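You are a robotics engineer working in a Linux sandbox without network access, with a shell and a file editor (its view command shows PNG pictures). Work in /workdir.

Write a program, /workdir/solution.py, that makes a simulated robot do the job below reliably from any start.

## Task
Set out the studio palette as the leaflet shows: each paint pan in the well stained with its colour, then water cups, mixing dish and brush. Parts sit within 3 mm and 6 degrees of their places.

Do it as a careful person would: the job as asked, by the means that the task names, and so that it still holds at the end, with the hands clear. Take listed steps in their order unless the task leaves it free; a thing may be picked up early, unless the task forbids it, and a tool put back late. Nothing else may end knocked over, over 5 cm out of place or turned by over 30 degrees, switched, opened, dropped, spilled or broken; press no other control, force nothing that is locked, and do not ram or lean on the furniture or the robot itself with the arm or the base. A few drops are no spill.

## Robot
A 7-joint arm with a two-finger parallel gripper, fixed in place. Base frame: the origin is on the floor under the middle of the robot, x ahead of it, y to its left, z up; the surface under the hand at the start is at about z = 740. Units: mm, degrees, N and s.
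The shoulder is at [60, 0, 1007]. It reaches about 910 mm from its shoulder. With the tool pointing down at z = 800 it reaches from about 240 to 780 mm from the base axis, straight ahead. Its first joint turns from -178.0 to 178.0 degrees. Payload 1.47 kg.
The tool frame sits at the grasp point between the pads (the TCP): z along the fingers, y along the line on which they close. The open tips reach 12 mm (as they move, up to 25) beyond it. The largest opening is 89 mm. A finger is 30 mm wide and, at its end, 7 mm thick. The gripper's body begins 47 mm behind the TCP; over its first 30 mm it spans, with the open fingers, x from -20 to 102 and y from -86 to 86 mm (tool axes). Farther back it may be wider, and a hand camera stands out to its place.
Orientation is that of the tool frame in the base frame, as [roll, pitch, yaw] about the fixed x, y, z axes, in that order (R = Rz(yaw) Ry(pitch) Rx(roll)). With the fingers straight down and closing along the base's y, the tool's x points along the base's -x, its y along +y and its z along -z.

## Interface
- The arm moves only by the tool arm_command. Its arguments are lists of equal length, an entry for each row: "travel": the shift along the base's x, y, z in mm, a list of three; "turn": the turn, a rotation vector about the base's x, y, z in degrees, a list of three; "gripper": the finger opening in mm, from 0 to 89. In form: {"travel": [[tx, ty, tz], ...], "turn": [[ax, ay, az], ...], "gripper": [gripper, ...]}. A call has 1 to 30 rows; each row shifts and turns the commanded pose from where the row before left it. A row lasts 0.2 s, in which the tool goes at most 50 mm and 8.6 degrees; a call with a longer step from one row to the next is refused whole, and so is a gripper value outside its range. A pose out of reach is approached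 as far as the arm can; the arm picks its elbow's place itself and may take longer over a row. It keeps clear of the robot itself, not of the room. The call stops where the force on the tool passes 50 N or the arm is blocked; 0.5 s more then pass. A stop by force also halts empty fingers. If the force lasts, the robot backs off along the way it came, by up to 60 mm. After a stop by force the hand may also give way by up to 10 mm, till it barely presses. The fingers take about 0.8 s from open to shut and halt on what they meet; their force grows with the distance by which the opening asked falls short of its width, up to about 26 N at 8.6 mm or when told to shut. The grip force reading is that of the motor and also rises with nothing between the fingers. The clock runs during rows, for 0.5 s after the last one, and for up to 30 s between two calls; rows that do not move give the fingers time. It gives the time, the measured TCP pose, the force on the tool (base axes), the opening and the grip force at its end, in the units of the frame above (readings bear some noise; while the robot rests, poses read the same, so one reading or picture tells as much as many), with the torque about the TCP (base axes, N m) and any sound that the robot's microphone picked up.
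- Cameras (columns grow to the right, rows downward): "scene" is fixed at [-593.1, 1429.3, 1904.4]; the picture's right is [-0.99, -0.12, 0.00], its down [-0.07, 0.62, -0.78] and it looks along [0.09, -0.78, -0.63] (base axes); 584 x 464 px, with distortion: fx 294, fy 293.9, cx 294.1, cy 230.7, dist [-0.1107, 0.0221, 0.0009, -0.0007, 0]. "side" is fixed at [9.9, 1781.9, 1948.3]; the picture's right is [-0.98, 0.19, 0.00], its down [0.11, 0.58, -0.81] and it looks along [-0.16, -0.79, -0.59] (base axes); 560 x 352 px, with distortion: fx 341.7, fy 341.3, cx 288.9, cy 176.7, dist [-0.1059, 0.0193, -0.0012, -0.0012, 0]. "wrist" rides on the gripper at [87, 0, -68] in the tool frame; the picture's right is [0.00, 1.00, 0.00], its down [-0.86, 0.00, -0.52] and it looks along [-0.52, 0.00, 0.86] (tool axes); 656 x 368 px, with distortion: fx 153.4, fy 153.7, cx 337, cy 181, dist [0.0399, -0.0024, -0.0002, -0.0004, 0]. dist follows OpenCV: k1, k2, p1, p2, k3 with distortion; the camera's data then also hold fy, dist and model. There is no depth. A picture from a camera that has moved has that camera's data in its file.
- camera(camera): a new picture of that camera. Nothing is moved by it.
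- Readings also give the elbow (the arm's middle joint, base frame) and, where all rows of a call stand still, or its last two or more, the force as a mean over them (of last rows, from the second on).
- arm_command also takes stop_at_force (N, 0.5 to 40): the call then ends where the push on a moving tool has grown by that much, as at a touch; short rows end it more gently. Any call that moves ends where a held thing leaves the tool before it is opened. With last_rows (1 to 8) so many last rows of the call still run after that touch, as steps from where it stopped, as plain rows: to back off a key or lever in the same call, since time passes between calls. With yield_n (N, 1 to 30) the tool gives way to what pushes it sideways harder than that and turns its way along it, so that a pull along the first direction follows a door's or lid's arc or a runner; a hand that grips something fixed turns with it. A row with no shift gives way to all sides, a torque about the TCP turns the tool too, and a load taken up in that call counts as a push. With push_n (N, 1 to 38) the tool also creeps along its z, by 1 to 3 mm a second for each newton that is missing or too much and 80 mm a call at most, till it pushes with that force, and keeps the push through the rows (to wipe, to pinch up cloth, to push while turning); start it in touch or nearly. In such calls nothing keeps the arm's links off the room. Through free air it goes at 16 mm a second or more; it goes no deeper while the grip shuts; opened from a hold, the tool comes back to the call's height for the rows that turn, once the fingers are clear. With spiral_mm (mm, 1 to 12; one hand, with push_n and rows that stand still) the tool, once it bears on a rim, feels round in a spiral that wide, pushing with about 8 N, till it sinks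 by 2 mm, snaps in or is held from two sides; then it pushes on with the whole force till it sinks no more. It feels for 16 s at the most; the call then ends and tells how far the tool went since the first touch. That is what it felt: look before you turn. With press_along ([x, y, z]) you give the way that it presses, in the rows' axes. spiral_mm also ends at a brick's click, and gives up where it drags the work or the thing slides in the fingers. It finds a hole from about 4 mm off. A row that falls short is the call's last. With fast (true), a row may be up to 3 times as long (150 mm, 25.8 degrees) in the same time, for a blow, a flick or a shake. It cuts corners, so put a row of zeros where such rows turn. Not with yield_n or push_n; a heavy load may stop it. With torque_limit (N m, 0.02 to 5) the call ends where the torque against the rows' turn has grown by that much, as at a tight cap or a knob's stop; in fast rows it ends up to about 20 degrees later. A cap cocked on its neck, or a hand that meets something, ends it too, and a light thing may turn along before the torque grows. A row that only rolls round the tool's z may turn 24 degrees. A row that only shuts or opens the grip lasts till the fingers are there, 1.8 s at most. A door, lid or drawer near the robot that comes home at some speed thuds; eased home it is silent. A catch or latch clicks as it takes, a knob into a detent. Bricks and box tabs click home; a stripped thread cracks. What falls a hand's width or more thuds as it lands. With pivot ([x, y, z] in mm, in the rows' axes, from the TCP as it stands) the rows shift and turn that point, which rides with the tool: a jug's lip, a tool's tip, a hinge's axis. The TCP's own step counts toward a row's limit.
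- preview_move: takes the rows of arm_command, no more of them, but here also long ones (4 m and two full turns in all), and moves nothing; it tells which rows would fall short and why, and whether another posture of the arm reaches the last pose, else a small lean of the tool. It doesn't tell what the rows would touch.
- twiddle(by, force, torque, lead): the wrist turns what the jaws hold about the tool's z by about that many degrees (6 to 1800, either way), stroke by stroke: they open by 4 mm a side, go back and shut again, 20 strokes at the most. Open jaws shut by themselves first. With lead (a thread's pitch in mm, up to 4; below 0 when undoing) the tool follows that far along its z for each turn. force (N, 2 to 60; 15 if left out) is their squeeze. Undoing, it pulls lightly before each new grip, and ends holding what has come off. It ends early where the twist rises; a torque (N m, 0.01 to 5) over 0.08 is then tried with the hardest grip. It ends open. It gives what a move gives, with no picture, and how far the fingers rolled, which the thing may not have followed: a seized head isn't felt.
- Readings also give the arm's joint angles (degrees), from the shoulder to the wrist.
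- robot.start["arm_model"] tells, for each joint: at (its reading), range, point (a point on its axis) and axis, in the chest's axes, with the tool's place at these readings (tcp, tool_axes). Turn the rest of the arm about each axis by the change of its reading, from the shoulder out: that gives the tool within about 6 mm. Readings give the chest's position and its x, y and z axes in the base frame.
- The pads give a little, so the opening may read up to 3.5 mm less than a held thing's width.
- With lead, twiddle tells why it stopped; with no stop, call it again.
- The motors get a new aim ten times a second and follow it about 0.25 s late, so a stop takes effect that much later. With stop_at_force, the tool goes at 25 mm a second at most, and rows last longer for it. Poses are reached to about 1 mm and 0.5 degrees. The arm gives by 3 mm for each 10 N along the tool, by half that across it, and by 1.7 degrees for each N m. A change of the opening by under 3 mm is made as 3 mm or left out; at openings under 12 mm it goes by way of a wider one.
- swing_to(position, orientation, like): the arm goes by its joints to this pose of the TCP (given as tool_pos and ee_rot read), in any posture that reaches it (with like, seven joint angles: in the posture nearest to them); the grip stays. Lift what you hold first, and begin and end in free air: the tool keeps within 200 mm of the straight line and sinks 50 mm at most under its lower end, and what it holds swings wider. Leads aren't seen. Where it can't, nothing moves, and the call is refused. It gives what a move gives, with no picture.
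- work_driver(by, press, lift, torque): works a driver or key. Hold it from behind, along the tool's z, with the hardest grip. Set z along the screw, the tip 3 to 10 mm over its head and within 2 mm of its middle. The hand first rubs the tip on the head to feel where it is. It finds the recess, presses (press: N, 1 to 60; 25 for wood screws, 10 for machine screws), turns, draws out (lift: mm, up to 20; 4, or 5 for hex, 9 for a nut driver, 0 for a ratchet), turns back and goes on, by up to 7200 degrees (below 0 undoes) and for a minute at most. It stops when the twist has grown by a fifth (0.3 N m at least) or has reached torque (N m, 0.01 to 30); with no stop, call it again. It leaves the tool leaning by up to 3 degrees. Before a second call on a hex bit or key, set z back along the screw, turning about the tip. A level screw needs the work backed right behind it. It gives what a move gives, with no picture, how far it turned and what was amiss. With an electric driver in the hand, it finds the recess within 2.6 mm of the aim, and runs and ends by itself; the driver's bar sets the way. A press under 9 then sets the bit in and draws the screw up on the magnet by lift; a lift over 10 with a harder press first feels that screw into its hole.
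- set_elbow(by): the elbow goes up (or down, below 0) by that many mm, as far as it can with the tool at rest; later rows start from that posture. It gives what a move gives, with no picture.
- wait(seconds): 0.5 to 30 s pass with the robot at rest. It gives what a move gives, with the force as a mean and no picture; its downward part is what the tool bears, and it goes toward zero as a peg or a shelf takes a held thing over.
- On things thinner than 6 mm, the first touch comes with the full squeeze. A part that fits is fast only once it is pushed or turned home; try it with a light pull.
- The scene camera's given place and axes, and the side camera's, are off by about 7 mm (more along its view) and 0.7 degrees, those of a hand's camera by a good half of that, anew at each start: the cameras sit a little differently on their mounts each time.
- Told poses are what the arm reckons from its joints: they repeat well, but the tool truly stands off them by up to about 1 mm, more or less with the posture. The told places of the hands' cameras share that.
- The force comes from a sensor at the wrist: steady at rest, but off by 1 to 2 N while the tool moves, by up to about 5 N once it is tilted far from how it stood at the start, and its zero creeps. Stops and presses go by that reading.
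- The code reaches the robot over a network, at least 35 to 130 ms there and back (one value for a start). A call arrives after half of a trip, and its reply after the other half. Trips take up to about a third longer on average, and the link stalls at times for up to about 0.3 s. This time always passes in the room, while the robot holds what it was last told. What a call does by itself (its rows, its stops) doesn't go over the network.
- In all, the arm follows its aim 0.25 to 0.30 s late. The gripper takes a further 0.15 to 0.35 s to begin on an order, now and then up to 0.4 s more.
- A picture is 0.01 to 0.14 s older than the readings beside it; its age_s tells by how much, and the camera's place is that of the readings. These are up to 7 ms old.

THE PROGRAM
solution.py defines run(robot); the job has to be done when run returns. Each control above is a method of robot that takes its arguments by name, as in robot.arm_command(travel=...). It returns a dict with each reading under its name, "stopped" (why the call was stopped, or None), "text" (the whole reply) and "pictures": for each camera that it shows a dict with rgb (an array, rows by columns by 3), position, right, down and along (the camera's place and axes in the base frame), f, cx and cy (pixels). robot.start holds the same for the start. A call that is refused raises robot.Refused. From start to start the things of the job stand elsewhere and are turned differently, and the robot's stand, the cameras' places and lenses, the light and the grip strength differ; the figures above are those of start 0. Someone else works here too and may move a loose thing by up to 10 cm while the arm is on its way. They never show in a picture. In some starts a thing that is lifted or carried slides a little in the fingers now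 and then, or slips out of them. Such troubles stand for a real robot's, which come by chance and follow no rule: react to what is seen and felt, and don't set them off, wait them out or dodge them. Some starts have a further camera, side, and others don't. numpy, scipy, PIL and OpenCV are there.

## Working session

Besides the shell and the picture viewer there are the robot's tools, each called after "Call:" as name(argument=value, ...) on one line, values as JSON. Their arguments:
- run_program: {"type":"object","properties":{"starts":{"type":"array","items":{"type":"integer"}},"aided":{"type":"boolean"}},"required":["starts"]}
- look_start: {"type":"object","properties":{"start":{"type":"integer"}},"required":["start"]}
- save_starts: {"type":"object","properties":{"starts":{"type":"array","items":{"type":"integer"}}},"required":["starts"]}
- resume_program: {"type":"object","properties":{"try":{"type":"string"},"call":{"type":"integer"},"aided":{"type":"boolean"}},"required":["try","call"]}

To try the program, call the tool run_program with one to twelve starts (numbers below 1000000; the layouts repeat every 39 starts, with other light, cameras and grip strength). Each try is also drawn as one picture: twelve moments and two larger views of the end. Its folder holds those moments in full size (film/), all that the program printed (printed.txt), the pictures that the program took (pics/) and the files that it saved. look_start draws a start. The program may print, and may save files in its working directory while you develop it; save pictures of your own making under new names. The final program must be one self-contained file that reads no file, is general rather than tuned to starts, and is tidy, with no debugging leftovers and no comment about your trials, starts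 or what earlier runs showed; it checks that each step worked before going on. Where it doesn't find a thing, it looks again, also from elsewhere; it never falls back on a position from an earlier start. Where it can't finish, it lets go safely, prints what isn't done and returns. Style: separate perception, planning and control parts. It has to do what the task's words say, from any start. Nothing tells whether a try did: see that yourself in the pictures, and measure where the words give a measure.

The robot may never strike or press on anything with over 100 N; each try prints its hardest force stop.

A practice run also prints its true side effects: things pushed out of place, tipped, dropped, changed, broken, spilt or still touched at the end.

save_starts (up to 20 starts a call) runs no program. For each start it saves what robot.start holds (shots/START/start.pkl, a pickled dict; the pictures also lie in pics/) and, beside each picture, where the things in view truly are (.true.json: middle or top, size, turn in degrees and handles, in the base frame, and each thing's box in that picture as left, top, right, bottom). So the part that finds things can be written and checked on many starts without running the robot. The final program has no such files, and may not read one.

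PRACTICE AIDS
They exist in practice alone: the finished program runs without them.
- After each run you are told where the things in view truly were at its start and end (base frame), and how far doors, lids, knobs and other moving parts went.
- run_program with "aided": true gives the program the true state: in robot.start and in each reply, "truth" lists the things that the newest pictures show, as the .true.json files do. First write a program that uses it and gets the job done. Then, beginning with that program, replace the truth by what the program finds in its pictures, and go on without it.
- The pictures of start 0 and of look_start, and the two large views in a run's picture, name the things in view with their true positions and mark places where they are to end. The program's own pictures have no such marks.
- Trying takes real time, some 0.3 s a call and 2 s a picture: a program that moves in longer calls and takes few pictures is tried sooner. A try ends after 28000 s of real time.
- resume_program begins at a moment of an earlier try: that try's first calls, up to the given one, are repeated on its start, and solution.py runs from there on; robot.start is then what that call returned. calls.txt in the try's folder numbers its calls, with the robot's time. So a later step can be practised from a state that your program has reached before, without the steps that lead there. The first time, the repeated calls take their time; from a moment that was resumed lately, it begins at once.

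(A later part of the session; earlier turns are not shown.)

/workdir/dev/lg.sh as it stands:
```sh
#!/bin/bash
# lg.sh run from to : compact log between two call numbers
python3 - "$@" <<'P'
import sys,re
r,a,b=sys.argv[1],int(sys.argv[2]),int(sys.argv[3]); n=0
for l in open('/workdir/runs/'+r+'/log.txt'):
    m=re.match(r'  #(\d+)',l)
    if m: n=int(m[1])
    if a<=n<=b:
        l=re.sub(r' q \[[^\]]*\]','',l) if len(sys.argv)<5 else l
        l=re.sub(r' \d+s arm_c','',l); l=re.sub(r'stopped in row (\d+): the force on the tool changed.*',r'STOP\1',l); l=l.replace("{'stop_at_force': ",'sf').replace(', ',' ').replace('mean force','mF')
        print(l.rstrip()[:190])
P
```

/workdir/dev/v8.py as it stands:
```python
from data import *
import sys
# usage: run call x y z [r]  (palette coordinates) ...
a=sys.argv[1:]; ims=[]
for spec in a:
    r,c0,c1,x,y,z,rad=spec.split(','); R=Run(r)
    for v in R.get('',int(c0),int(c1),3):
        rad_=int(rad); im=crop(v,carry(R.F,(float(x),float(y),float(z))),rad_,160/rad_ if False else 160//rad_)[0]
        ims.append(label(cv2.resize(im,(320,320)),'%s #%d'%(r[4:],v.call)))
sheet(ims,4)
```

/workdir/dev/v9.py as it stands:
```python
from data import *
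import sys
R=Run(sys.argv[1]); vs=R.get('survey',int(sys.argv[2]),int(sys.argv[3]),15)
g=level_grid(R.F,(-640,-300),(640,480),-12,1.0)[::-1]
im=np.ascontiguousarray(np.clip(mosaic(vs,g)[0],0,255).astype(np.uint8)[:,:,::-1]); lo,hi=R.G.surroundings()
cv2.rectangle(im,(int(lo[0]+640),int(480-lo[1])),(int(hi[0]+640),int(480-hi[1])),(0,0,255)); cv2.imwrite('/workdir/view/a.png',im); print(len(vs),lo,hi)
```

Call:
run_program(starts=[42,43,45,97,54,56,58,71])

```text
start 42: the program ran to its end; ended at 1544 s after 1093 calls; force stops 0; side effects: none; picture: runs/028_start42/film.png
truly, at the start (base frame, mm): green paint pan middle [564.0, 233.0, 759.0], turned 66.0 degrees; teal paint pan middle [461.0, 126.0, 759.0], turned -52.0 degrees; blue paint pan middle [515.0, 103.0, 759.0], turned -76.0 degrees; black paint pan middle [156.0, 495.0, 759.0], turned -159.0 degrees; grey paint pan middle [590.0, 92.0, 754.0], turned -19.0 degrees; brown paint pan middle [108.0, 448.0, 759.0], turned 36.0 degrees; purple paint pan middle [262.0, 265.0, 759.0], turned -100.0 degrees; pink paint pan middle [67.0, 531.0, 759.0], turned 64.0 degrees; red paint pan middle [650.0, 358.0, 759.0], turned -163.0 degrees; orange paint pan middle [297.0, 185.0, 753.0], turned 44.0 degrees; gold paint pan middle [624.0, 166.0, 759.0], turned 10.0 degrees; yellow paint pan middle [91.0, 636.0, 759.0], turned -136.0 degrees; beige paint pan middle [136.0, 556.0, 759.0], turned -54.0 degrees; white paint pan middle [523.0, 276.0, 759.0], turned -36.0 degrees; mixing dish middle [180.0, 660.0, 766.0], turned 150.0 degrees; small water cup middle [708.0, 208.0, 763.0], turned -147.0 degrees
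truly, at the end (base frame, mm): green paint pan middle [351.0, 522.0, 765.0], turned -45.0 degrees; teal paint pan middle [383.0, 489.0, 765.0], turned -45.0 degrees; blue paint pan middle [415.0, 456.0, 765.0], turned 135.0 degrees; black paint pan middle [448.0, 424.0, 765.0], turned -45.0 degrees; grey paint pan middle [480.0, 391.0, 765.0], turned 135.0 degrees; brown paint pan middle [467.0, 335.0, 765.0], turned 45.0 degrees; purple paint pan middle [433.0, 303.0, 765.0], turned 45.0 degrees; pink paint pan middle [378.0, 290.0, 765.0], turned -45.0 degrees; red paint pan middle [346.0, 323.0, 765.0], turned 135.0 degrees; orange paint pan middle [313.0, 356.0, 765.0], turned 135.0 degrees; gold paint pan middle [281.0, 388.0, 765.0], turned -45.0 degrees; yellow paint pan middle [248.0, 420.0, 765.0], turned 135.0 degrees; beige paint pan middle [262.0, 477.0, 765.0], turned -135.0 degrees; white paint pan middle [294.0, 509.0, 765.0], turned 45.0 degrees; mixing dish middle [343.0, 427.0, 772.0], turned 135.0 degrees; small water cup middle [392.0, 343.0, 774.0], turned -6.0 degrees
Not set out: brush.
2339s #1093 put_home:white the arm was stopped on its way #216; put_home:first cup the arm was stopped on its way #512; jiggled 0.6 #540; put_home:second cup the arm was stopped on its way #565; survey missing [] #745; put_home:brush the arm was stopped on its way #852; survey missing ['brush'] #942; survey missing ['brush'] #987; bring_home:brush it was not found #987; survey missing ['brush'] #1046; survey

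start 43: the program ran to its end; ended at 1322 s after 1012 calls; force stops 0; side effects: none; picture: runs/028_start43/film.png
truly, at the start (base frame, mm): green paint pan middle [383.0, -359.0, 754.0], turned -41.0 degrees; teal paint pan middle [478.0, -338.0, 759.0], turned 69.0 degrees; blue paint pan middle [435.0, -267.0, 759.0], turned 133.0 degrees; black paint pan middle [240.0, 201.0, 753.0], turned -14.0 degrees; grey paint pan middle [324.0, -253.0, 759.0], turned -177.0 degrees; brown paint pan middle [294.0, 268.0, 759.0], turned -177.0 degrees; purple paint pan middle [596.0, 196.0, 759.0], turned 107.0 degrees; pink paint pan middle [603.0, 304.0, 759.0], turned 63.0 degrees; red paint pan middle [571.0, -308.0, 759.0], turned 127.0 degrees; orange paint pan middle [281.0, -28.0, 759.0], turned -164.0 degrees; gold paint pan middle [498.0, -238.0, 759.0], turned -1.0 degrees; yellow paint pan middle [457.0, 421.0, 748.0], turned -91.0 degrees; beige paint pan middle [390.0, 297.0, 759.0], turned -99.0 degrees; white paint pan middle [394.0, -165.0, 759.0], turned 44.0 degrees; mixing dish middle [500.0, 295.0, 766.0], turned -86.0 degrees; small water cup middle [657.0, -150.0, 759.0], turned 86.0 degrees
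truly, at the end (base frame, mm): green paint pan middle [517.0, 122.0, 765.0], turned -90.0 degrees; teal paint pan middle [517.0, 76.0, 765.0], turned 90.0 degrees; blue paint pan middle [517.0, 30.0, 765.0], turned -90.0 degrees; black paint pan middle [517.0, -16.0, 765.0], turned 90.0 degrees; grey paint pan middle [516.0, -62.0, 765.0], turned -90.0 degrees; brown paint pan middle [468.0, -92.0, 765.0], turned 180.0 degrees; purple paint pan middle [421.0, -92.0, 765.0], turned 180.0 degrees; pink paint pan middle [372.0, -62.0, 765.0], turned 90.0 degrees; red paint pan middle [373.0, -16.0, 765.0], turned 89.0 degrees; orange paint pan middle [373.0, 30.0, 765.0], turned 90.0 degrees; gold paint pan middle [373.0, 77.0, 765.0], turned 90.0 degrees; yellow paint pan middle [373.0, 123.0, 765.0], turned 90.0 degrees; beige paint pan middle [422.0, 152.0, 765.0], turned 180.0 degrees; white paint pan middle [468.0, 152.0, 765.0], turned 0.0 degrees; mixing dish middle [445.0, 61.0, 772.0], turned -90.0 degrees; small water cup middle [421.0, -33.0, 774.0], turned 108.0 degrees
The palette is set out.
2348s #1012 put_home:beige the arm was stopped on its way #283; set_down:orange something lies on that spot #428; set_down:orange something lies on that spot #431; set_down:orange something lies on that spot #434; set_down:orange something lies on that spot #437; survey missing [] #501; cleared 55 #526; bring_home:orange there is no way to grip it #532; survey missing [] #592; jiggled 0.1 #690; set_down:secon

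start 45: the program ran to its end; ended at 1189 s after 943 calls; force stops 0; side effects: none; picture: runs/028_start45/film.png
truly, at the start (base frame, mm): green paint pan middle [627.0, 117.0, 748.0], turned 128.0 degrees; teal paint pan middle [666.0, 163.0, 754.0], turned 74.0 degrees; blue paint pan middle [569.0, 100.0, 759.0], turned -97.0 degrees; black paint pan middle [146.0, 406.0, 753.0], turned -7.0 degrees; grey paint pan middle [592.0, 237.0, 759.0], turned 153.0 degrees; brown paint pan middle [16.0, 539.0, 753.0], turned 42.0 degrees; purple paint pan middle [354.0, 682.0, 759.0], turned -113.0 degrees; pink paint pan middle [304.0, 751.0, 759.0], turned -113.0 degrees; red paint pan middle [537.0, 286.0, 759.0], turned -83.0 degrees; orange paint pan middle [437.0, 219.0, 759.0], turned 153.0 degrees; gold paint pan middle [675.0, 299.0, 759.0], turned 36.0 degrees; yellow paint pan middle [116.0, 653.0, 759.0], turned 179.0 degrees; beige paint pan middle [172.0, 592.0, 759.0], turned -54.0 degrees; white paint pan middle [634.0, 439.0, 759.0], turned 124.0 degrees; mixing dish middle [251.0, 668.0, 766.0], turned -41.0 degrees; small water cup middle [361.0, 240.0, 768.0], turned -90.0 degrees
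truly, at the end (base frame, mm): green paint pan middle [386.0, 557.0, 765.0], turned 135.0 degrees; teal paint pan middle [418.0, 525.0, 765.0], turned -45.0 degrees; blue paint pan middle [451.0, 492.0, 765.0], turned -45.0 degrees; black paint pan middle [483.0, 460.0, 765.0], turned 134.0 degrees; grey paint pan middle [515.0, 427.0, 765.0], turned -45.0 degrees; brown paint pan middle [501.0, 372.0, 765.0], turned -135.0 degrees; purple paint pan middle [469.0, 339.0, 765.0], turned 45.0 degrees; pink paint pan middle [413.0, 326.0, 765.0], turned 135.0 degrees; red paint pan middle [380.0, 358.0, 765.0], turned -45.0 degrees; orange paint pan middle [348.0, 391.0, 765.0], turned -45.0 degrees; gold paint pan middle [315.0, 423.0, 765.0], turned 135.0 degrees; yellow paint pan middle [283.0, 455.0, 765.0], turned 136.0 degrees; beige paint pan middle [297.0, 512.0, 765.0], turned -135.0 degrees; white paint pan middle [330.0, 544.0, 765.0], turned 45.0 degrees; mixing dish middle [378.0, 462.0, 772.0], turned -45.0 degrees; small water cup middle [461.0, 413.0, 774.0], turned -5.0 degrees
The palette is set out.
1916s #943 take:grey the part is not in the fingers #102; short 3.1 blue #199; short 7.8 teal #224; short 7.4 teal #228; short 2.8 teal #233; put_home:first cup the arm was stopped on its way #587; set_down:second cup the arm was stopped on its way #658; jiggled 1.0 #726; put_home:brush the arm was stopped on its way #794; cleared 12 #837; cleared 12 #862

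start 97: the program ran to its end; ended at 1034 s after 785 calls; force stops 0; side effects: none; picture: runs/028_start97/film.png
truly, at the start (base frame, mm): green paint pan middle [437.0, -356.0, 748.0], turned 98.0 degrees; teal paint pan middle [385.0, -267.0, 759.0], turned -179.0 degrees; blue paint pan middle [499.0, -218.0, 759.0], turned 88.0 degrees; black paint pan middle [609.0, 174.0, 759.0], turned 65.0 degrees; grey paint pan middle [328.0, -355.0, 754.0], turned 169.0 degrees; brown paint pan middle [306.0, 294.0, 759.0], turned -117.0 degrees; purple paint pan middle [588.0, 273.0, 759.0], turned -171.0 degrees; pink paint pan middle [316.0, 410.0, 755.0], turned 63.0 degrees; red paint pan middle [270.0, -167.0, 759.0], turned -164.0 degrees; orange paint pan middle [289.0, -230.0, 759.0], turned 10.0 degrees; gold paint pan middle [489.0, -287.0, 759.0], turned -69.0 degrees; yellow paint pan middle [438.0, 411.0, 755.0], turned 180.0 degrees; beige paint pan middle [376.0, 340.0, 759.0], turned 116.0 degrees; white paint pan middle [323.0, -171.0, 759.0], turned 4.0 degrees; mixing dish middle [500.0, 295.0, 766.0], turned -86.0 degrees; small water cup middle [658.0, -311.0, 759.0], turned 88.0 degrees
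truly, at the end (base frame, mm): green paint pan middle [516.0, 121.0, 765.0], turned 90.0 degrees; teal paint pan middle [516.0, 75.0, 765.0], turned 90.0 degrees; blue paint pan middle [515.0, 29.0, 765.0], turned -90.0 degrees; black paint pan middle [515.0, -17.0, 765.0], turned 90.0 degrees; grey paint pan middle [515.0, -63.0, 765.0], turned -90.0 degrees; brown paint pan middle [466.0, -92.0, 765.0], turned 180.0 degrees; purple paint pan middle [420.0, -92.0, 765.0], turned 180.0 degrees; pink paint pan middle [371.0, -62.0, 765.0], turned 90.0 degrees; red paint pan middle [371.0, -16.0, 765.0], turned -90.0 degrees; orange paint pan middle [372.0, 30.0, 765.0], turned 90.0 degrees; gold paint pan middle [372.0, 76.0, 765.0], turned -90.0 degrees; yellow paint pan middle [372.0, 122.0, 765.0], turned 90.0 degrees; beige paint pan middle [421.0, 152.0, 765.0], turned 0.0 degrees; white paint pan middle [467.0, 151.0, 765.0], turned 0.0 degrees; mixing dish middle [444.0, 59.0, 772.0], turned -90.0 degrees; small water cup middle [418.0, -34.0, 774.0], turned 131.0 degrees
The palette is set out.
1706s #785 pick:green the part has moved #210; short 7.2 pink #461; set_down:first cup the arm was stopped on its way #502; jiggled -0.0 #592; pick:second cup the part has moved #608; jiggled -0.0 #664; put_home:brush the arm was stopped on its way #731

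start 54: the program ran to its end; ended at 966 s after 719 calls; force stops 0; side effects: none; picture: runs/028_start54/film.png
truly, at the start (base frame, mm): green paint pan middle [484.0, 181.0, 759.0], turned -177.0 degrees; teal paint pan middle [567.0, 133.0, 748.0], turned -35.0 degrees; blue paint pan middle [558.0, 206.0, 759.0], turned -47.0 degrees; black paint pan middle [171.0, 391.0, 754.0], turned 50.0 degrees; grey paint pan middle [641.0, 235.0, 759.0], turned 151.0 degrees; brown paint pan middle [16.0, 539.0, 753.0], turned 46.0 degrees; purple paint pan middle [301.0, 730.0, 759.0], turned -143.0 degrees; pink paint pan middle [170.0, 581.0, 759.0], turned -107.0 degrees; red paint pan middle [305.0, 303.0, 759.0], turned 152.0 degrees; orange paint pan middle [429.0, 209.0, 759.0], turned 49.0 degrees; gold paint pan middle [577.0, 267.0, 759.0], turned -126.0 degrees; yellow paint pan middle [73.0, 742.0, 753.0], turned 173.0 degrees; beige paint pan middle [110.0, 680.0, 759.0], turned -60.0 degrees; white paint pan middle [511.0, 353.0, 759.0], turned 51.0 degrees; mixing dish middle [216.0, 704.0, 766.0], turned -41.0 degrees; small water cup middle [555.0, 400.0, 768.0], turned -55.0 degrees
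truly, at the end (base frame, mm): green paint pan middle [350.0, 592.0, 765.0], turned 135.0 degrees; teal paint pan middle [383.0, 560.0, 765.0], turned -45.0 degrees; blue paint pan middle [415.0, 527.0, 765.0], turned 135.0 degrees; black paint pan middle [447.0, 494.0, 765.0], turned 135.0 degrees; grey paint pan middle [480.0, 462.0, 765.0], turned -45.0 degrees; brown paint pan middle [466.0, 406.0, 765.0], turned -135.0 degrees; purple paint pan middle [434.0, 373.0, 765.0], turned 45.0 degrees; pink paint pan middle [378.0, 360.0, 765.0], turned 135.0 degrees; red paint pan middle [345.0, 392.0, 765.0], turned 134.0 degrees; orange paint pan middle [313.0, 426.0, 765.0], turned 134.0 degrees; gold paint pan middle [281.0, 458.0, 765.0], turned -45.0 degrees; yellow paint pan middle [248.0, 491.0, 765.0], turned -45.0 degrees; beige paint pan middle [262.0, 547.0, 765.0], turned -135.0 degrees; white paint pan middle [294.0, 579.0, 765.0], turned 45.0 degrees; mixing dish middle [343.0, 498.0, 772.0], turned -45.0 degrees; small water cup middle [426.0, 447.0, 774.0], turned 19.0 degrees
The palette is set out.
1545s #719 jiggled 0.4 #553; put_home:second cup the arm was stopped on its way #572; put_home:brush the arm was stopped on its way #659

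start 56: the program ran to its end; ended at 1777 s after 1360 calls; force stops 0; side effects: none; picture: runs/028_start56/film.png
truly, at the start (base frame, mm): green paint pan middle [657.0, 166.0, 756.0], turned 78.0 degrees; teal paint pan middle [450.0, 105.0, 759.0], turned -114.0 degrees; blue paint pan middle [560.0, 51.0, 753.0], turned 128.0 degrees; black paint pan middle [2.0, 538.0, 759.0], turned -171.0 degrees; grey paint pan middle [521.0, 16.0, 754.0], turned -154.0 degrees; brown paint pan middle [267.0, 586.0, 759.0], turned -46.0 degrees; purple paint pan middle [197.0, 518.0, 759.0], turned 154.0 degrees; pink paint pan middle [88.0, 429.0, 759.0], turned -47.0 degrees; red paint pan middle [304.0, 150.0, 759.0], turned 156.0 degrees; orange paint pan middle [401.0, 131.0, 759.0], turned -56.0 degrees; gold paint pan middle [529.0, 171.0, 759.0], turned 14.0 degrees; yellow paint pan middle [57.0, 565.0, 759.0], turned -49.0 degrees; beige paint pan middle [110.0, 511.0, 759.0], turned -87.0 degrees; white paint pan middle [544.0, 411.0, 755.0], turned -45.0 degrees; mixing dish middle [141.0, 641.0, 766.0], turned 70.0 degrees; small water cup middle [682.0, 224.0, 768.0], turned 134.0 degrees
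truly, at the end (base frame, mm): green paint pan middle [314.0, 488.0, 765.0], turned -45.0 degrees; teal paint pan middle [347.0, 455.0, 765.0], turned -45.0 degrees; blue paint pan middle [379.0, 422.0, 765.0], turned -45.0 degrees; black paint pan middle [412.0, 390.0, 765.0], turned -45.0 degrees; grey paint pan middle [445.0, 356.0, 765.0], turned -45.0 degrees; brown paint pan middle [431.0, 301.0, 765.0], turned -135.0 degrees; purple paint pan middle [398.0, 269.0, 765.0], turned -135.0 degrees; pink paint pan middle [343.0, 256.0, 765.0], turned -45.0 degrees; red paint pan middle [310.0, 288.0, 765.0], turned 135.0 degrees; orange paint pan middle [277.0, 321.0, 765.0], turned -45.0 degrees; gold paint pan middle [246.0, 353.0, 765.0], turned -45.0 degrees; yellow paint pan middle [213.0, 386.0, 765.0], turned -45.0 degrees; beige paint pan middle [227.0, 441.0, 765.0], turned -135.0 degrees; white paint pan middle [259.0, 473.0, 765.0], turned -135.0 degrees; mixing dish middle [308.0, 392.0, 772.0], turned -45.0 degrees; small water cup middle [391.0, 344.0, 774.0], turned -118.0 degrees
The palette is set out.
2531s #1360 pick:blue the part has moved #147; put_home:first cup the arm was stopped on its way #495; put_home:second cup the arm was stopped on its way #552; pick:second cup the part has moved #682; take:second cup the part is not in the fingers #760; pick:second cup the part has moved #838; pick:second cup the part has moved #914; pick:second cup the part has moved #989; put_home:brush the arm was stopped

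start 58: the program ran to its end; ended at 1446 s after 1120 calls; force stops 0; side effects: none; picture: runs/028_start58/film.png
truly, at the start (base frame, mm): green paint pan middle [437.0, -356.0, 748.0], turned 98.0 degrees; teal paint pan middle [385.0, -267.0, 759.0], turned -179.0 degrees; blue paint pan middle [499.0, -218.0, 759.0], turned 88.0 degrees; black paint pan middle [609.0, 174.0, 759.0], turned 65.0 degrees; grey paint pan middle [328.0, -355.0, 754.0], turned 169.0 degrees; brown paint pan middle [306.0, 294.0, 759.0], turned -117.0 degrees; purple paint pan middle [588.0, 273.0, 759.0], turned -171.0 degrees; pink paint pan middle [316.0, 410.0, 755.0], turned 63.0 degrees; red paint pan middle [270.0, -167.0, 759.0], turned -164.0 degrees; orange paint pan middle [289.0, -230.0, 759.0], turned 10.0 degrees; gold paint pan middle [489.0, -287.0, 759.0], turned -69.0 degrees; yellow paint pan middle [438.0, 411.0, 755.0], turned 180.0 degrees; beige paint pan middle [376.0, 340.0, 759.0], turned 116.0 degrees; white paint pan middle [323.0, -171.0, 759.0], turned 4.0 degrees; mixing dish middle [500.0, 295.0, 766.0], turned -86.0 degrees; small water cup middle [658.0, -311.0, 759.0], turned 88.0 degrees
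truly, at the end (base frame, mm): green paint pan middle [517.0, 122.0, 765.0], turned 90.0 degrees; teal paint pan middle [518.0, 75.0, 765.0], turned 90.0 degrees; blue paint pan middle [517.0, 30.0, 765.0], turned -90.0 degrees; black paint pan middle [517.0, -16.0, 765.0], turned 90.0 degrees; grey paint pan middle [517.0, -63.0, 765.0], turned -90.0 degrees; brown paint pan middle [468.0, -92.0, 765.0], turned 180.0 degrees; purple paint pan middle [422.0, -92.0, 765.0], turned -180.0 degrees; pink paint pan middle [373.0, -62.0, 765.0], turned 90.0 degrees; red paint pan middle [373.0, -17.0, 765.0], turned -90.0 degrees; orange paint pan middle [373.0, 30.0, 765.0], turned 90.0 degrees; gold paint pan middle [373.0, 76.0, 765.0], turned -90.0 degrees; yellow paint pan middle [373.0, 122.0, 765.0], turned 90.0 degrees; beige paint pan middle [422.0, 152.0, 765.0], turned 0.0 degrees; white paint pan middle [468.0, 151.0, 765.0], turned 0.0 degrees; mixing dish middle [446.0, 59.0, 772.0], turned -90.0 degrees; small water cup middle [468.0, -34.0, 774.0], turned 94.0 degrees
The palette is set out.
2174s #1120 put_home:first cup the arm was stopped on its way #481; survey missing ['second cup'] #726; survey missing [] #843; put_home:second cup the arm was stopped on its way #859; slid mixing dish [-0.1  0.2  4.3] p-0.3 #927; slid mixing dish [-0.2  0.2  4.2] p-0.3 #929; put_home:brush the arm was stopped on its way #965; cleared 12 #1014; cleared 12 #1039

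start 71: the program ran to its end; ended at 962 s after 728 calls; force stops 0; side effects: none; picture: runs/028_start71/film.png
truly, at the start (base frame, mm): green paint pan middle [642.0, 247.0, 759.0], turned 78.0 degrees; teal paint pan middle [595.0, 182.0, 759.0], turned 95.0 degrees; blue paint pan middle [674.0, 162.0, 753.0], turned -42.0 degrees; black paint pan middle [388.0, 598.0, 759.0], turned 36.0 degrees; grey paint pan middle [505.0, 82.0, 759.0], turned -46.0 degrees; brown paint pan middle [16.0, 512.0, 759.0], turned 146.0 degrees; purple paint pan middle [139.0, 347.0, 753.0], turned 40.0 degrees; pink paint pan middle [165.0, 498.0, 759.0], turned 136.0 degrees; red paint pan middle [500.0, 260.0, 759.0], turned 123.0 degrees; orange paint pan middle [396.0, 140.0, 759.0], turned 35.0 degrees; gold paint pan middle [589.0, 76.0, 753.0], turned 118.0 degrees; yellow paint pan middle [49.0, 627.0, 755.0], turned -136.0 degrees; beige paint pan middle [113.0, 557.0, 759.0], turned -53.0 degrees; white paint pan middle [574.0, 413.0, 759.0], turned 21.0 degrees; mixing dish middle [186.0, 630.0, 766.0], turned -49.0 degrees; small water cup middle [619.0, 348.0, 768.0], turned -42.0 degrees
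truly, at the end (base frame, mm): green paint pan middle [350.0, 522.0, 765.0], turned -45.0 degrees; teal paint pan middle [383.0, 490.0, 765.0], turned -45.0 degrees; blue paint pan middle [416.0, 458.0, 765.0], turned 135.0 degrees; black paint pan middle [448.0, 426.0, 765.0], turned 135.0 degrees; grey paint pan middle [481.0, 392.0, 765.0], turned 135.0 degrees; brown paint pan middle [467.0, 337.0, 765.0], turned 45.0 degrees; purple paint pan middle [434.0, 304.0, 765.0], turned -134.0 degrees; pink paint pan middle [379.0, 291.0, 765.0], turned 135.0 degrees; red paint pan middle [346.0, 324.0, 765.0], turned 135.0 degrees; orange paint pan middle [313.0, 356.0, 765.0], turned 135.0 degrees; gold paint pan middle [281.0, 389.0, 765.0], turned 135.0 degrees; yellow paint pan middle [249.0, 421.0, 765.0], turned 135.0 degrees; beige paint pan middle [262.0, 477.0, 765.0], turned -135.0 degrees; white paint pan middle [295.0, 509.0, 765.0], turned 45.0 degrees; mixing dish middle [344.0, 428.0, 772.0], turned -45.0 degrees; small water cup middle [393.0, 345.0, 774.0], turned -30.0 degrees
The palette is set out.
1573s #728 pick:purple the part has moved #295; put_home:second cup the arm was stopped on its way #553; put_home:brush the arm was stopped on its way #668
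```

```bash
cd /workdir/dev; F='off \|palette_nearby\|lay_palette\|shot\|free_the_hand\|clear_the_way False\|^=\|look_closely\|is_home\|>>> seek'; ./lg.sh 028_start43 408 452 | grep -v "$F" | cut -c1-160 | head -60; echo; grep -h "FORCED" ../runs/028_start{42,56,58}/log.txt; ./lg.sh 028_start42 850 900 | grep -v "$F\|^  #" | cut -c1-160
```

```text
  #408 6 sf9} [372.9 76.5 790.9] [-180.0 0.0 -0.2] F [-1.2 -0.5 2.8] w 26.0 28.2
<<<< lower -0.27
  #409 1  [372.7 76.7 789.7] [-180.0 0.0 -0.2] F [0.2 -0.3 0.3] w 34.8 0.0 mF: [-0.44 -0.4 1.41]
  #410 3  [372.8 77.0 802.8] [180.0 -0.1 -0.2] F [-0.4 0.1 -0.1] w 34.8 0.1
  #411 1  [372.2 76.9 824.5] [-179.9 -0.1 -0.2] F [0.1 0.0 0.1] w 34.8 0.3
<<< put_home None
<<<< sits_right True gold [<pan [-46.3 -72.0 1.0] tilt 0 yaw 0 s0.47>] [0.3 0.  0. ]
<< bring_home True
< set_out None
> set_out [orange] #412 1126s
>> bring_home [orange] #412 1126s
  #414 8  [280.9 -27.5 817.2] [180.0 11.8 -57.3] F [-0.1 -0.1 -0.1] w 88.5 0.1
  #417 14  [281.0 -26.4 817.1] [180.0 11.7 43.1] F [0.0 0.1 -0.3] w 88.5 0.0
<<<<< confirmed <pan [58.2 -164.4 -5.0] tilt 0 yaw 106 s0.52> best <pan [58.2 -164.4 -5.0] tilt 0 yaw 106 s0.52>
<<< seek [<pan [58.2 -164.4 -5.0] tilt 0 yaw 106 s0.52> [V V]]
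>>> pick [orange <pan [58.2 -164.4 -5.0] tilt 0 yaw 106 s0.52> [V V]] #418 1133s
  #420 6  [293.9 -24.0 812.6] [179.9 14.9 15.6] F [-0.2 -0.1 0.1] w 47.2 0.0
>>>> take [<pan [58.4 -164.2 -5.0] tilt 0 yaw 106 s0.60> [5.6 0.0 20.9] 38.00] #421 1138s
  #422 1  [292.9 -23.5 806.9] [179.9 14.8 15.7] F [0.1 -0.2 -0.3] w 47.2 0.1
  #423 8 sf4} [286.6 -25.6 779.7] [179.9 14.8 15.7] F [-0.2 -0.2 -0.1] w 47.2 0.0
  #424 1  [286.6 -25.6 779.8] [179.9 14.8 15.7] F [-0.3 0.0 0.1] w 38.0 28.0 mF: [-0.27 -0.07 0.01]
  #425 3  [286.5 -25.6 800.3] [179.9 14.7 15.6] F [-0.5 -0.3 -0.5] w 38.0 28.3
<<<< take None [-0.7 0.0 21.6]
<<< pick <plan 1.1 w38+9 tz[-0.26 0.0 -0.97] stage lean 15>
>>> set_down [orange [479.7 -202.2 779.8]] #425 1144s
  #427 8  [480.0 -201.2 810.2] [179.7 14.8 -25.9] F [-0.5 -0.2 -0.2] w 38.0 27.8
  #428 13 sf3} [480.0 -201.6 791.5] [179.7 14.8 -25.9] F [-0.7 -0.3 -0.2] w 38.0 0.1 STOP6
!!! set_down TROUBLE something lies on that spot
!! bring_home TROUBLE something lies on that spot
>>> set_down [orange [388.0 -277.5 781.1]] #428 1150s
  #430 5  [387.8 -277.5 812.2] [179.9 10.0 -40.4] F [-0.5 -0.5 -0.1] w 38.0 27.7
  #431 13 sf3} [388.6 -276.8 794.5] [179.9 10.0 -40.3] F [-0.6 -0.1 -0.5] w 38.0 28.1 STOP6
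!!! set_down TROUBLE something lies on that spot
>>> set_down [orange [388.7 328.6 781.1]] #431 1155s
  #433 16  [389.3 329.6 811.0] [180.0 9.9 45.0] F [-0.7 -0.2 -0.5] w 38.0 27.5
  #434 13 sf3} [389.1 329.1 791.7] [180.0 9.9 44.9] F [0.0 0.2 -0.1] w 38.0 27.7 STOP6
!!! set_down TROUBLE something lies on that spot
>>> set_down [orange [404.9 235.0 781.1]] #434 1163s
  #436 9  [406.1 235.1 811.5] [179.9 9.9 -5.2] F [-0.3 -0.5 -0.3] w 38.0 27.8
  #437 13 sf3} [405.0 235.7 791.4] [179.9 9.8 -5.1] F [0.0 0.0 0.7] w 38.0 27.8 STOP6
!!! set_down TROUBLE something lies on that spot
  #438 30 sf3} [404.9 235.7 791.4] [179.9 9.8 -5.2] F [-0.4 -0.2 0.9] w 38.0 27.3 STOP2
  #439 1  [404.8 235.6 791.3] [179.9 9.9 -5.2] F [-0.3 -0.3 0.2] w 46.5 0.0 mF: [-0.32 -0.21 0.39]
  #440 3  [404.9 235.3 803.2] [179.9 9.8 -5.2] F [-0.4 -0.1 -0.1] w 46.5 0.2
  #441 1  [404.7 234.9 825.9] [179.9 9.8 -5.2] F [-0.3 -0.1 0.3] w 46.5 0.0
>> survey [] #441 1174s
  #443 13  [312.1 187.2 858.3] [179.9 -15.0 78.2] F [-0.4 0.3 -0.4] w 88.8 0.0
  #446 5  [308.1 369.5 858.3] [179.9 -15.1 56.3] F [-0.4 -0.1 -0.1] w 88.8 0.0
  #449 10  [449.3 377.1 859.5] [179.8 -10.4 124.8] F [-0.3 0.3 -0.4] w 88.8 0.0
  #452 11  [586.0 350.9 858.7] [-179.8 -15.1 43.8] F [-0.7 0.2 -0.2] w 88.8 0.1

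FORCED DROP first cup [164.  71.  81.]
FORCED DROP second cup [87. -8. 81.]
FORCED DROP brush [  2. -29.  65.]
FORCED DROP first cup [312. 128.  82.]
FORCED DROP second cup [92.  2. 82.]
FORCED DROP brush [   1. -114.   64.]
FORCED DROP first cup [90. 30. 74.]
FORCED DROP second cup [263. 147.  81.]
FORCED DROP brush [  1. -28.  64.]
FORCED DROP brush [  2. -29.  65.]
!!! put_home TROUBLE the arm was stopped on its way
!! bring_home TROUBLE the arm was stopped on its way
>> bring_home [brush] #855 1809s
<<<<< confirmed None best <brush [3.3 -29.6 31.8] tilt 90 yaw 91 s0.10>
<<<<< candidates [<brush [-12.8 -43.0 17.5] tilt 102 yaw 136 s0.26>]
<<<<< confirmed None best <brush [-13.3 -42.4 19.9] tilt 99 yaw 133 s0.26>
<<<< candidates [<brush [116.3 -130.6 13.5] tilt 90 yaw 89 s0.25> <brush [69.2 61.6 14.4] tilt 90 yaw 108 s0.24>]
<<<<< confirmed None best <brush [112.9 -135.7 9.3] tilt 91 yaw 71 s0.19>
<<<<< candidates []
<<<<< confirmed None best <brush [67.0 60.8 15.8] tilt 94 yaw -44 s0.16>
<<<<< candidates []
<<<< candidates []
<<< seek [None []]
>>> survey [] #897 1892s
```

```bash
cd /workdir/dev; export OMP_NUM_THREADS=1; python3 v9.py 028_start42 890 945
```

```text
15 [-416. -226.] [416. 240.]
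```

View /workdir/view/a.png

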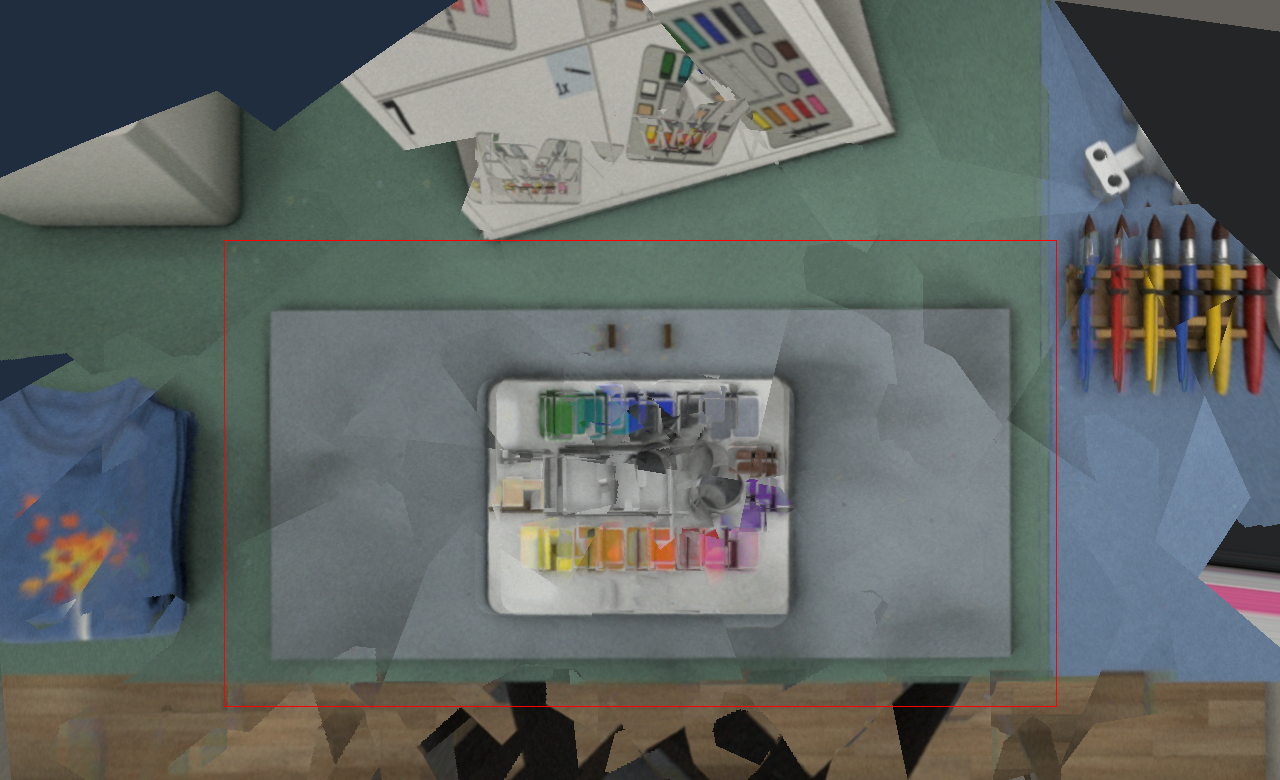

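```bash
cd /workdir/dev; export OMP_NUM_THREADS=1; ./lg.sh 028_start45 212 236 | grep -v 'off \|palette_nearby\|lay_palette' | cut -c1-170; ./lg.sh 028_start56 552 1010 | grep 'confirmed <\|TROUBLE\|<<< pick\|put_home' | grep -v bring_home| cut -c1-90; python3 v8.py 028_start42,856,864,-10,-10,15,80 028_start42,865,880,-10,-10,15,80 028_start45,219,232,-46,72,15,40
```

```text
  #212 shot 55 seek:teal
<<<<< confirmed <pan [385.4 -7.6 -8.5] tilt 18 yaw 120 s0.65> best <pan [385.4 -7.6 -8.5] tilt 18 yaw 120 s0.65>
<<<< look_closely [<pan [385.4 -7.6 -8.5] tilt 18 yaw 120 s0.65> [V V V]]
<<< seek [<pan [385.4 -7.6 -8.5] tilt 18 yaw 120 s0.65> [V V V]]
<<< is_home False
>>> pick [teal <pan [385.4 -7.6 -8.5] tilt 18 yaw 120 s0.65> [V V V]] #212 809s
  #214 22  [677.7 151.6 811.5] [-164.4 -8.6 74.8] F [0.4 -0.3 0.4] w 46.9 0.1
  #215 shot 56 pick:teal
>>>> take [<pan [385.2 -7.5 -8.5] tilt 18 yaw 120 s0.71> [0.0 0.0 25.6] 38.00] #215 816s
  #216 1  [677.4 152.8 805.1] [-164.4 -8.6 74.7] F [0.6 -0.5 0.2] w 46.9 0.1
  #217 8 sf4} [671.9 158.6 779.4] [-164.4 -8.6 74.7] F [0.4 -0.3 0.1] w 46.9 0.1
  #218 1  [672.0 158.6 779.4] [-164.4 -8.6 74.7] F [0.6 -0.3 0.5] w 38.1 27.7 mF: [0.41 -0.26 0.25]
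  #219 3  [671.9 158.4 799.0] [-164.4 -8.6 74.7] F [0.6 -0.4 0.2] w 38.1 28.0
<<<< take None [-0.3 0.0 25.7]
<<< pick <plan 1.5 w38+9 tz[0.0 0.0 -1.0] home>
>>> put_home [teal <plan 1.5 w38+9 tz[0.0 0.0 -1.0] home>] #219 820s
  #221 19  [418.5 525.6 804.5] [-179.8 -0.2 -44.5] F [0.6 -0.3 -0.5] w 38.1 28.2
  #222 shot 57 put_home:teal
<<<< look V held [0.9 0.  0.1] p-0.1 | firm 0.51 slid 0.55 [ 0.1 -0.   1.6] p-0.6
  #223 1  [417.9 526.8 804.4] [-179.8 -0.2 -45.0] F [0.6 -0.2 -0.1] w 38.1 27.8
  #224 11 sf4} [417.7 526.7 797.9] [-179.8 -0.2 -45.0] F [0.4 -0.8 0.3] w 38.1 27.7 STOP8
<<<< lower 7.82
  #225 1  [417.6 526.8 805.3] [-179.8 -0.1 -45.0] F [0.5 -0.2 0.1] w 38.1 28.3
  #226 shot 58 put_home:teal
<<<< look V held [1.3 0.  0.2] p-0.1 | firm 0.54 slid 0.55 [ 0.8 -0.   0.9] p-0.8
  #227 1  [417.7 526.7 805.1] [-179.8 -0.1 -45.0] F [0.6 -0.1 0.1] w 38.1 27.7
  #228 11 sf4} [417.7 526.4 797.5] [-179.8 -0.2 -44.9] F [0.9 -0.4 0.5] w 38.1 27.6 STOP9
<<<< lower 7.36
  #229 1  [416.2 526.8 804.7] [-179.8 -0.1 -45.0] F [0.5 -0.4 -0.3] w 38.1 28.3
  #230 shot 59 put_home:teal
<<<< look V held [1.5 0.  0.2] p-0.2 | firm 0.56 slid 0.55 [ 1.1 -0.   0.5] p-0.8
  #231 1  [416.4 526.9 805.2] [-179.8 -0.1 -45.0] F [0.5 -0.2 0.0] w 38.1 28.2
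  #232 11 sf4} [417.3 525.7 793.1] [-179.8 -0.2 -44.9] F [1.7 -0.8 1.1] w 38.1 27.9 STOP10
  #233 5 sf9} [417.7 526.1 793.0] [-179.8 -0.2 -44.9] F [1.4 -3.4 5.4] w 38.1 28.2
<<<< lower 2.83
  #234 1  [417.6 526.1 793.1] [-179.8 -0.2 -44.9] F [0.8 0.1 0.5] w 46.9 0.0 mF: [0.94 -0.2 0.65]
  #235 3  [416.5 526.7 801.6] [-179.8 -0.2 -44.9] F [0.8 -0.3 0.2] w 46.9 0.1
  #236 1  [416.6 526.9 823.6] [-179.8 -0.2 -44.9] F [0.6 -0.2 0.2] w 46.9 0.2
<<< put_home None
!!! put_home TROUBLE the arm was stopped on its way
<<<<< confirmed <cup [54.4 72.3 32.8] tilt 84 yaw -20 s0.22> best <cup [54.4 72.3 32.8] ti
!!! pick TROUBLE the part has moved
<<<<< confirmed <cup [41.5 79.2 32.2] tilt 75 yaw 168 s0.26> best <cup [41.5 79.2 32.2] ti
!!!! take TROUBLE the part is not in the fingers
!!! pick TROUBLE the part is not in the fingers
<<<<< confirmed <cup [41.9 80.4 31.3] tilt 84 yaw 190 s0.28> best <cup [41.9 80.4 31.3] ti
!!! pick TROUBLE the part has moved
<<<<< confirmed <cup [42.1 80.9 31.9] tilt 85 yaw 166 s0.28> best <cup [42.1 80.9 31.9] ti
!!! pick TROUBLE the part has moved
<<<<< confirmed <cup [42.3 81.0 31.7] tilt 85 yaw 168 s0.29> best <cup [42.3 81.0 31.7] ti
!!! pick TROUBLE the part has moved
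```

View /workdir/view/a.png

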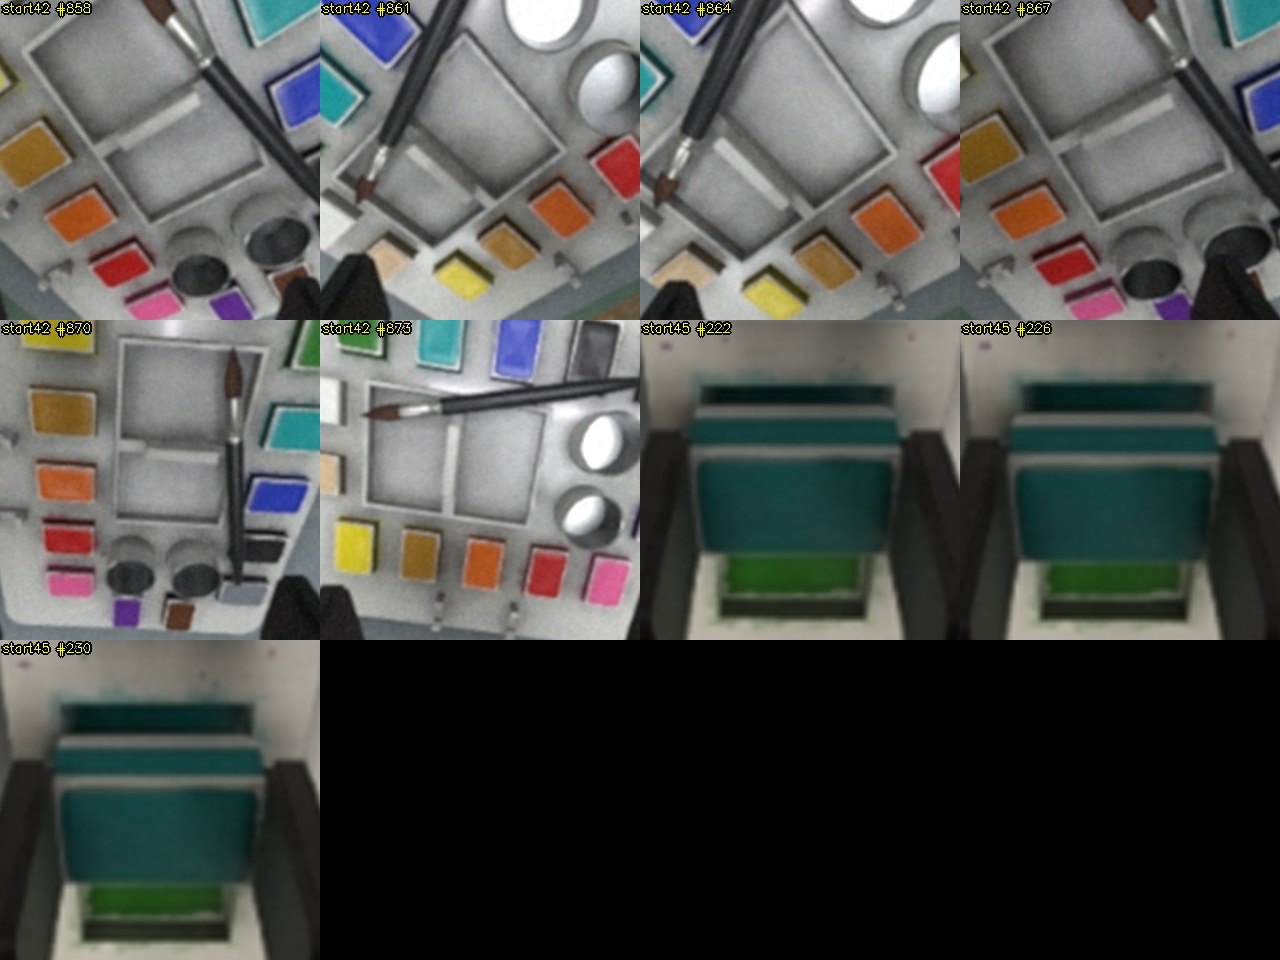

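```bash
cd /workdir && ls && wc -l src/*.py && cat dev/build.sh && ls runs | tail -20
```

```text
dev
pics
runs
shots
solution.py
src
src_026
start0
view
    91 src/00_head.py
    87 src/10_shapes.py
   200 src/15_solids.py
   294 src/20_view.py
   148 src/25_ground.py
   468 src/30_parts.py
   142 src/40_kinematics.py
   239 src/50_grips.py
   158 src/60_arm.py
    82 src/65_hand.py
   473 src/70_job.py
  2382 total
#!/bin/bash
# build.sh [tail]: concatenates the parts
cd /workdir; cat src/[0-9]*.py > dev/sol.py
cp dev/sol.py solution.py
for t in "$@"; do cat dev/$t >> solution.py; done
024_start168
025_start168
026_start42
026_start43
026_start45
026_start54
026_start56
026_start58
026_start71
026_start97
027_start0
027_start8
028_start42
028_start43
028_start45
028_start54
028_start56
028_start58
028_start71
028_start97
```

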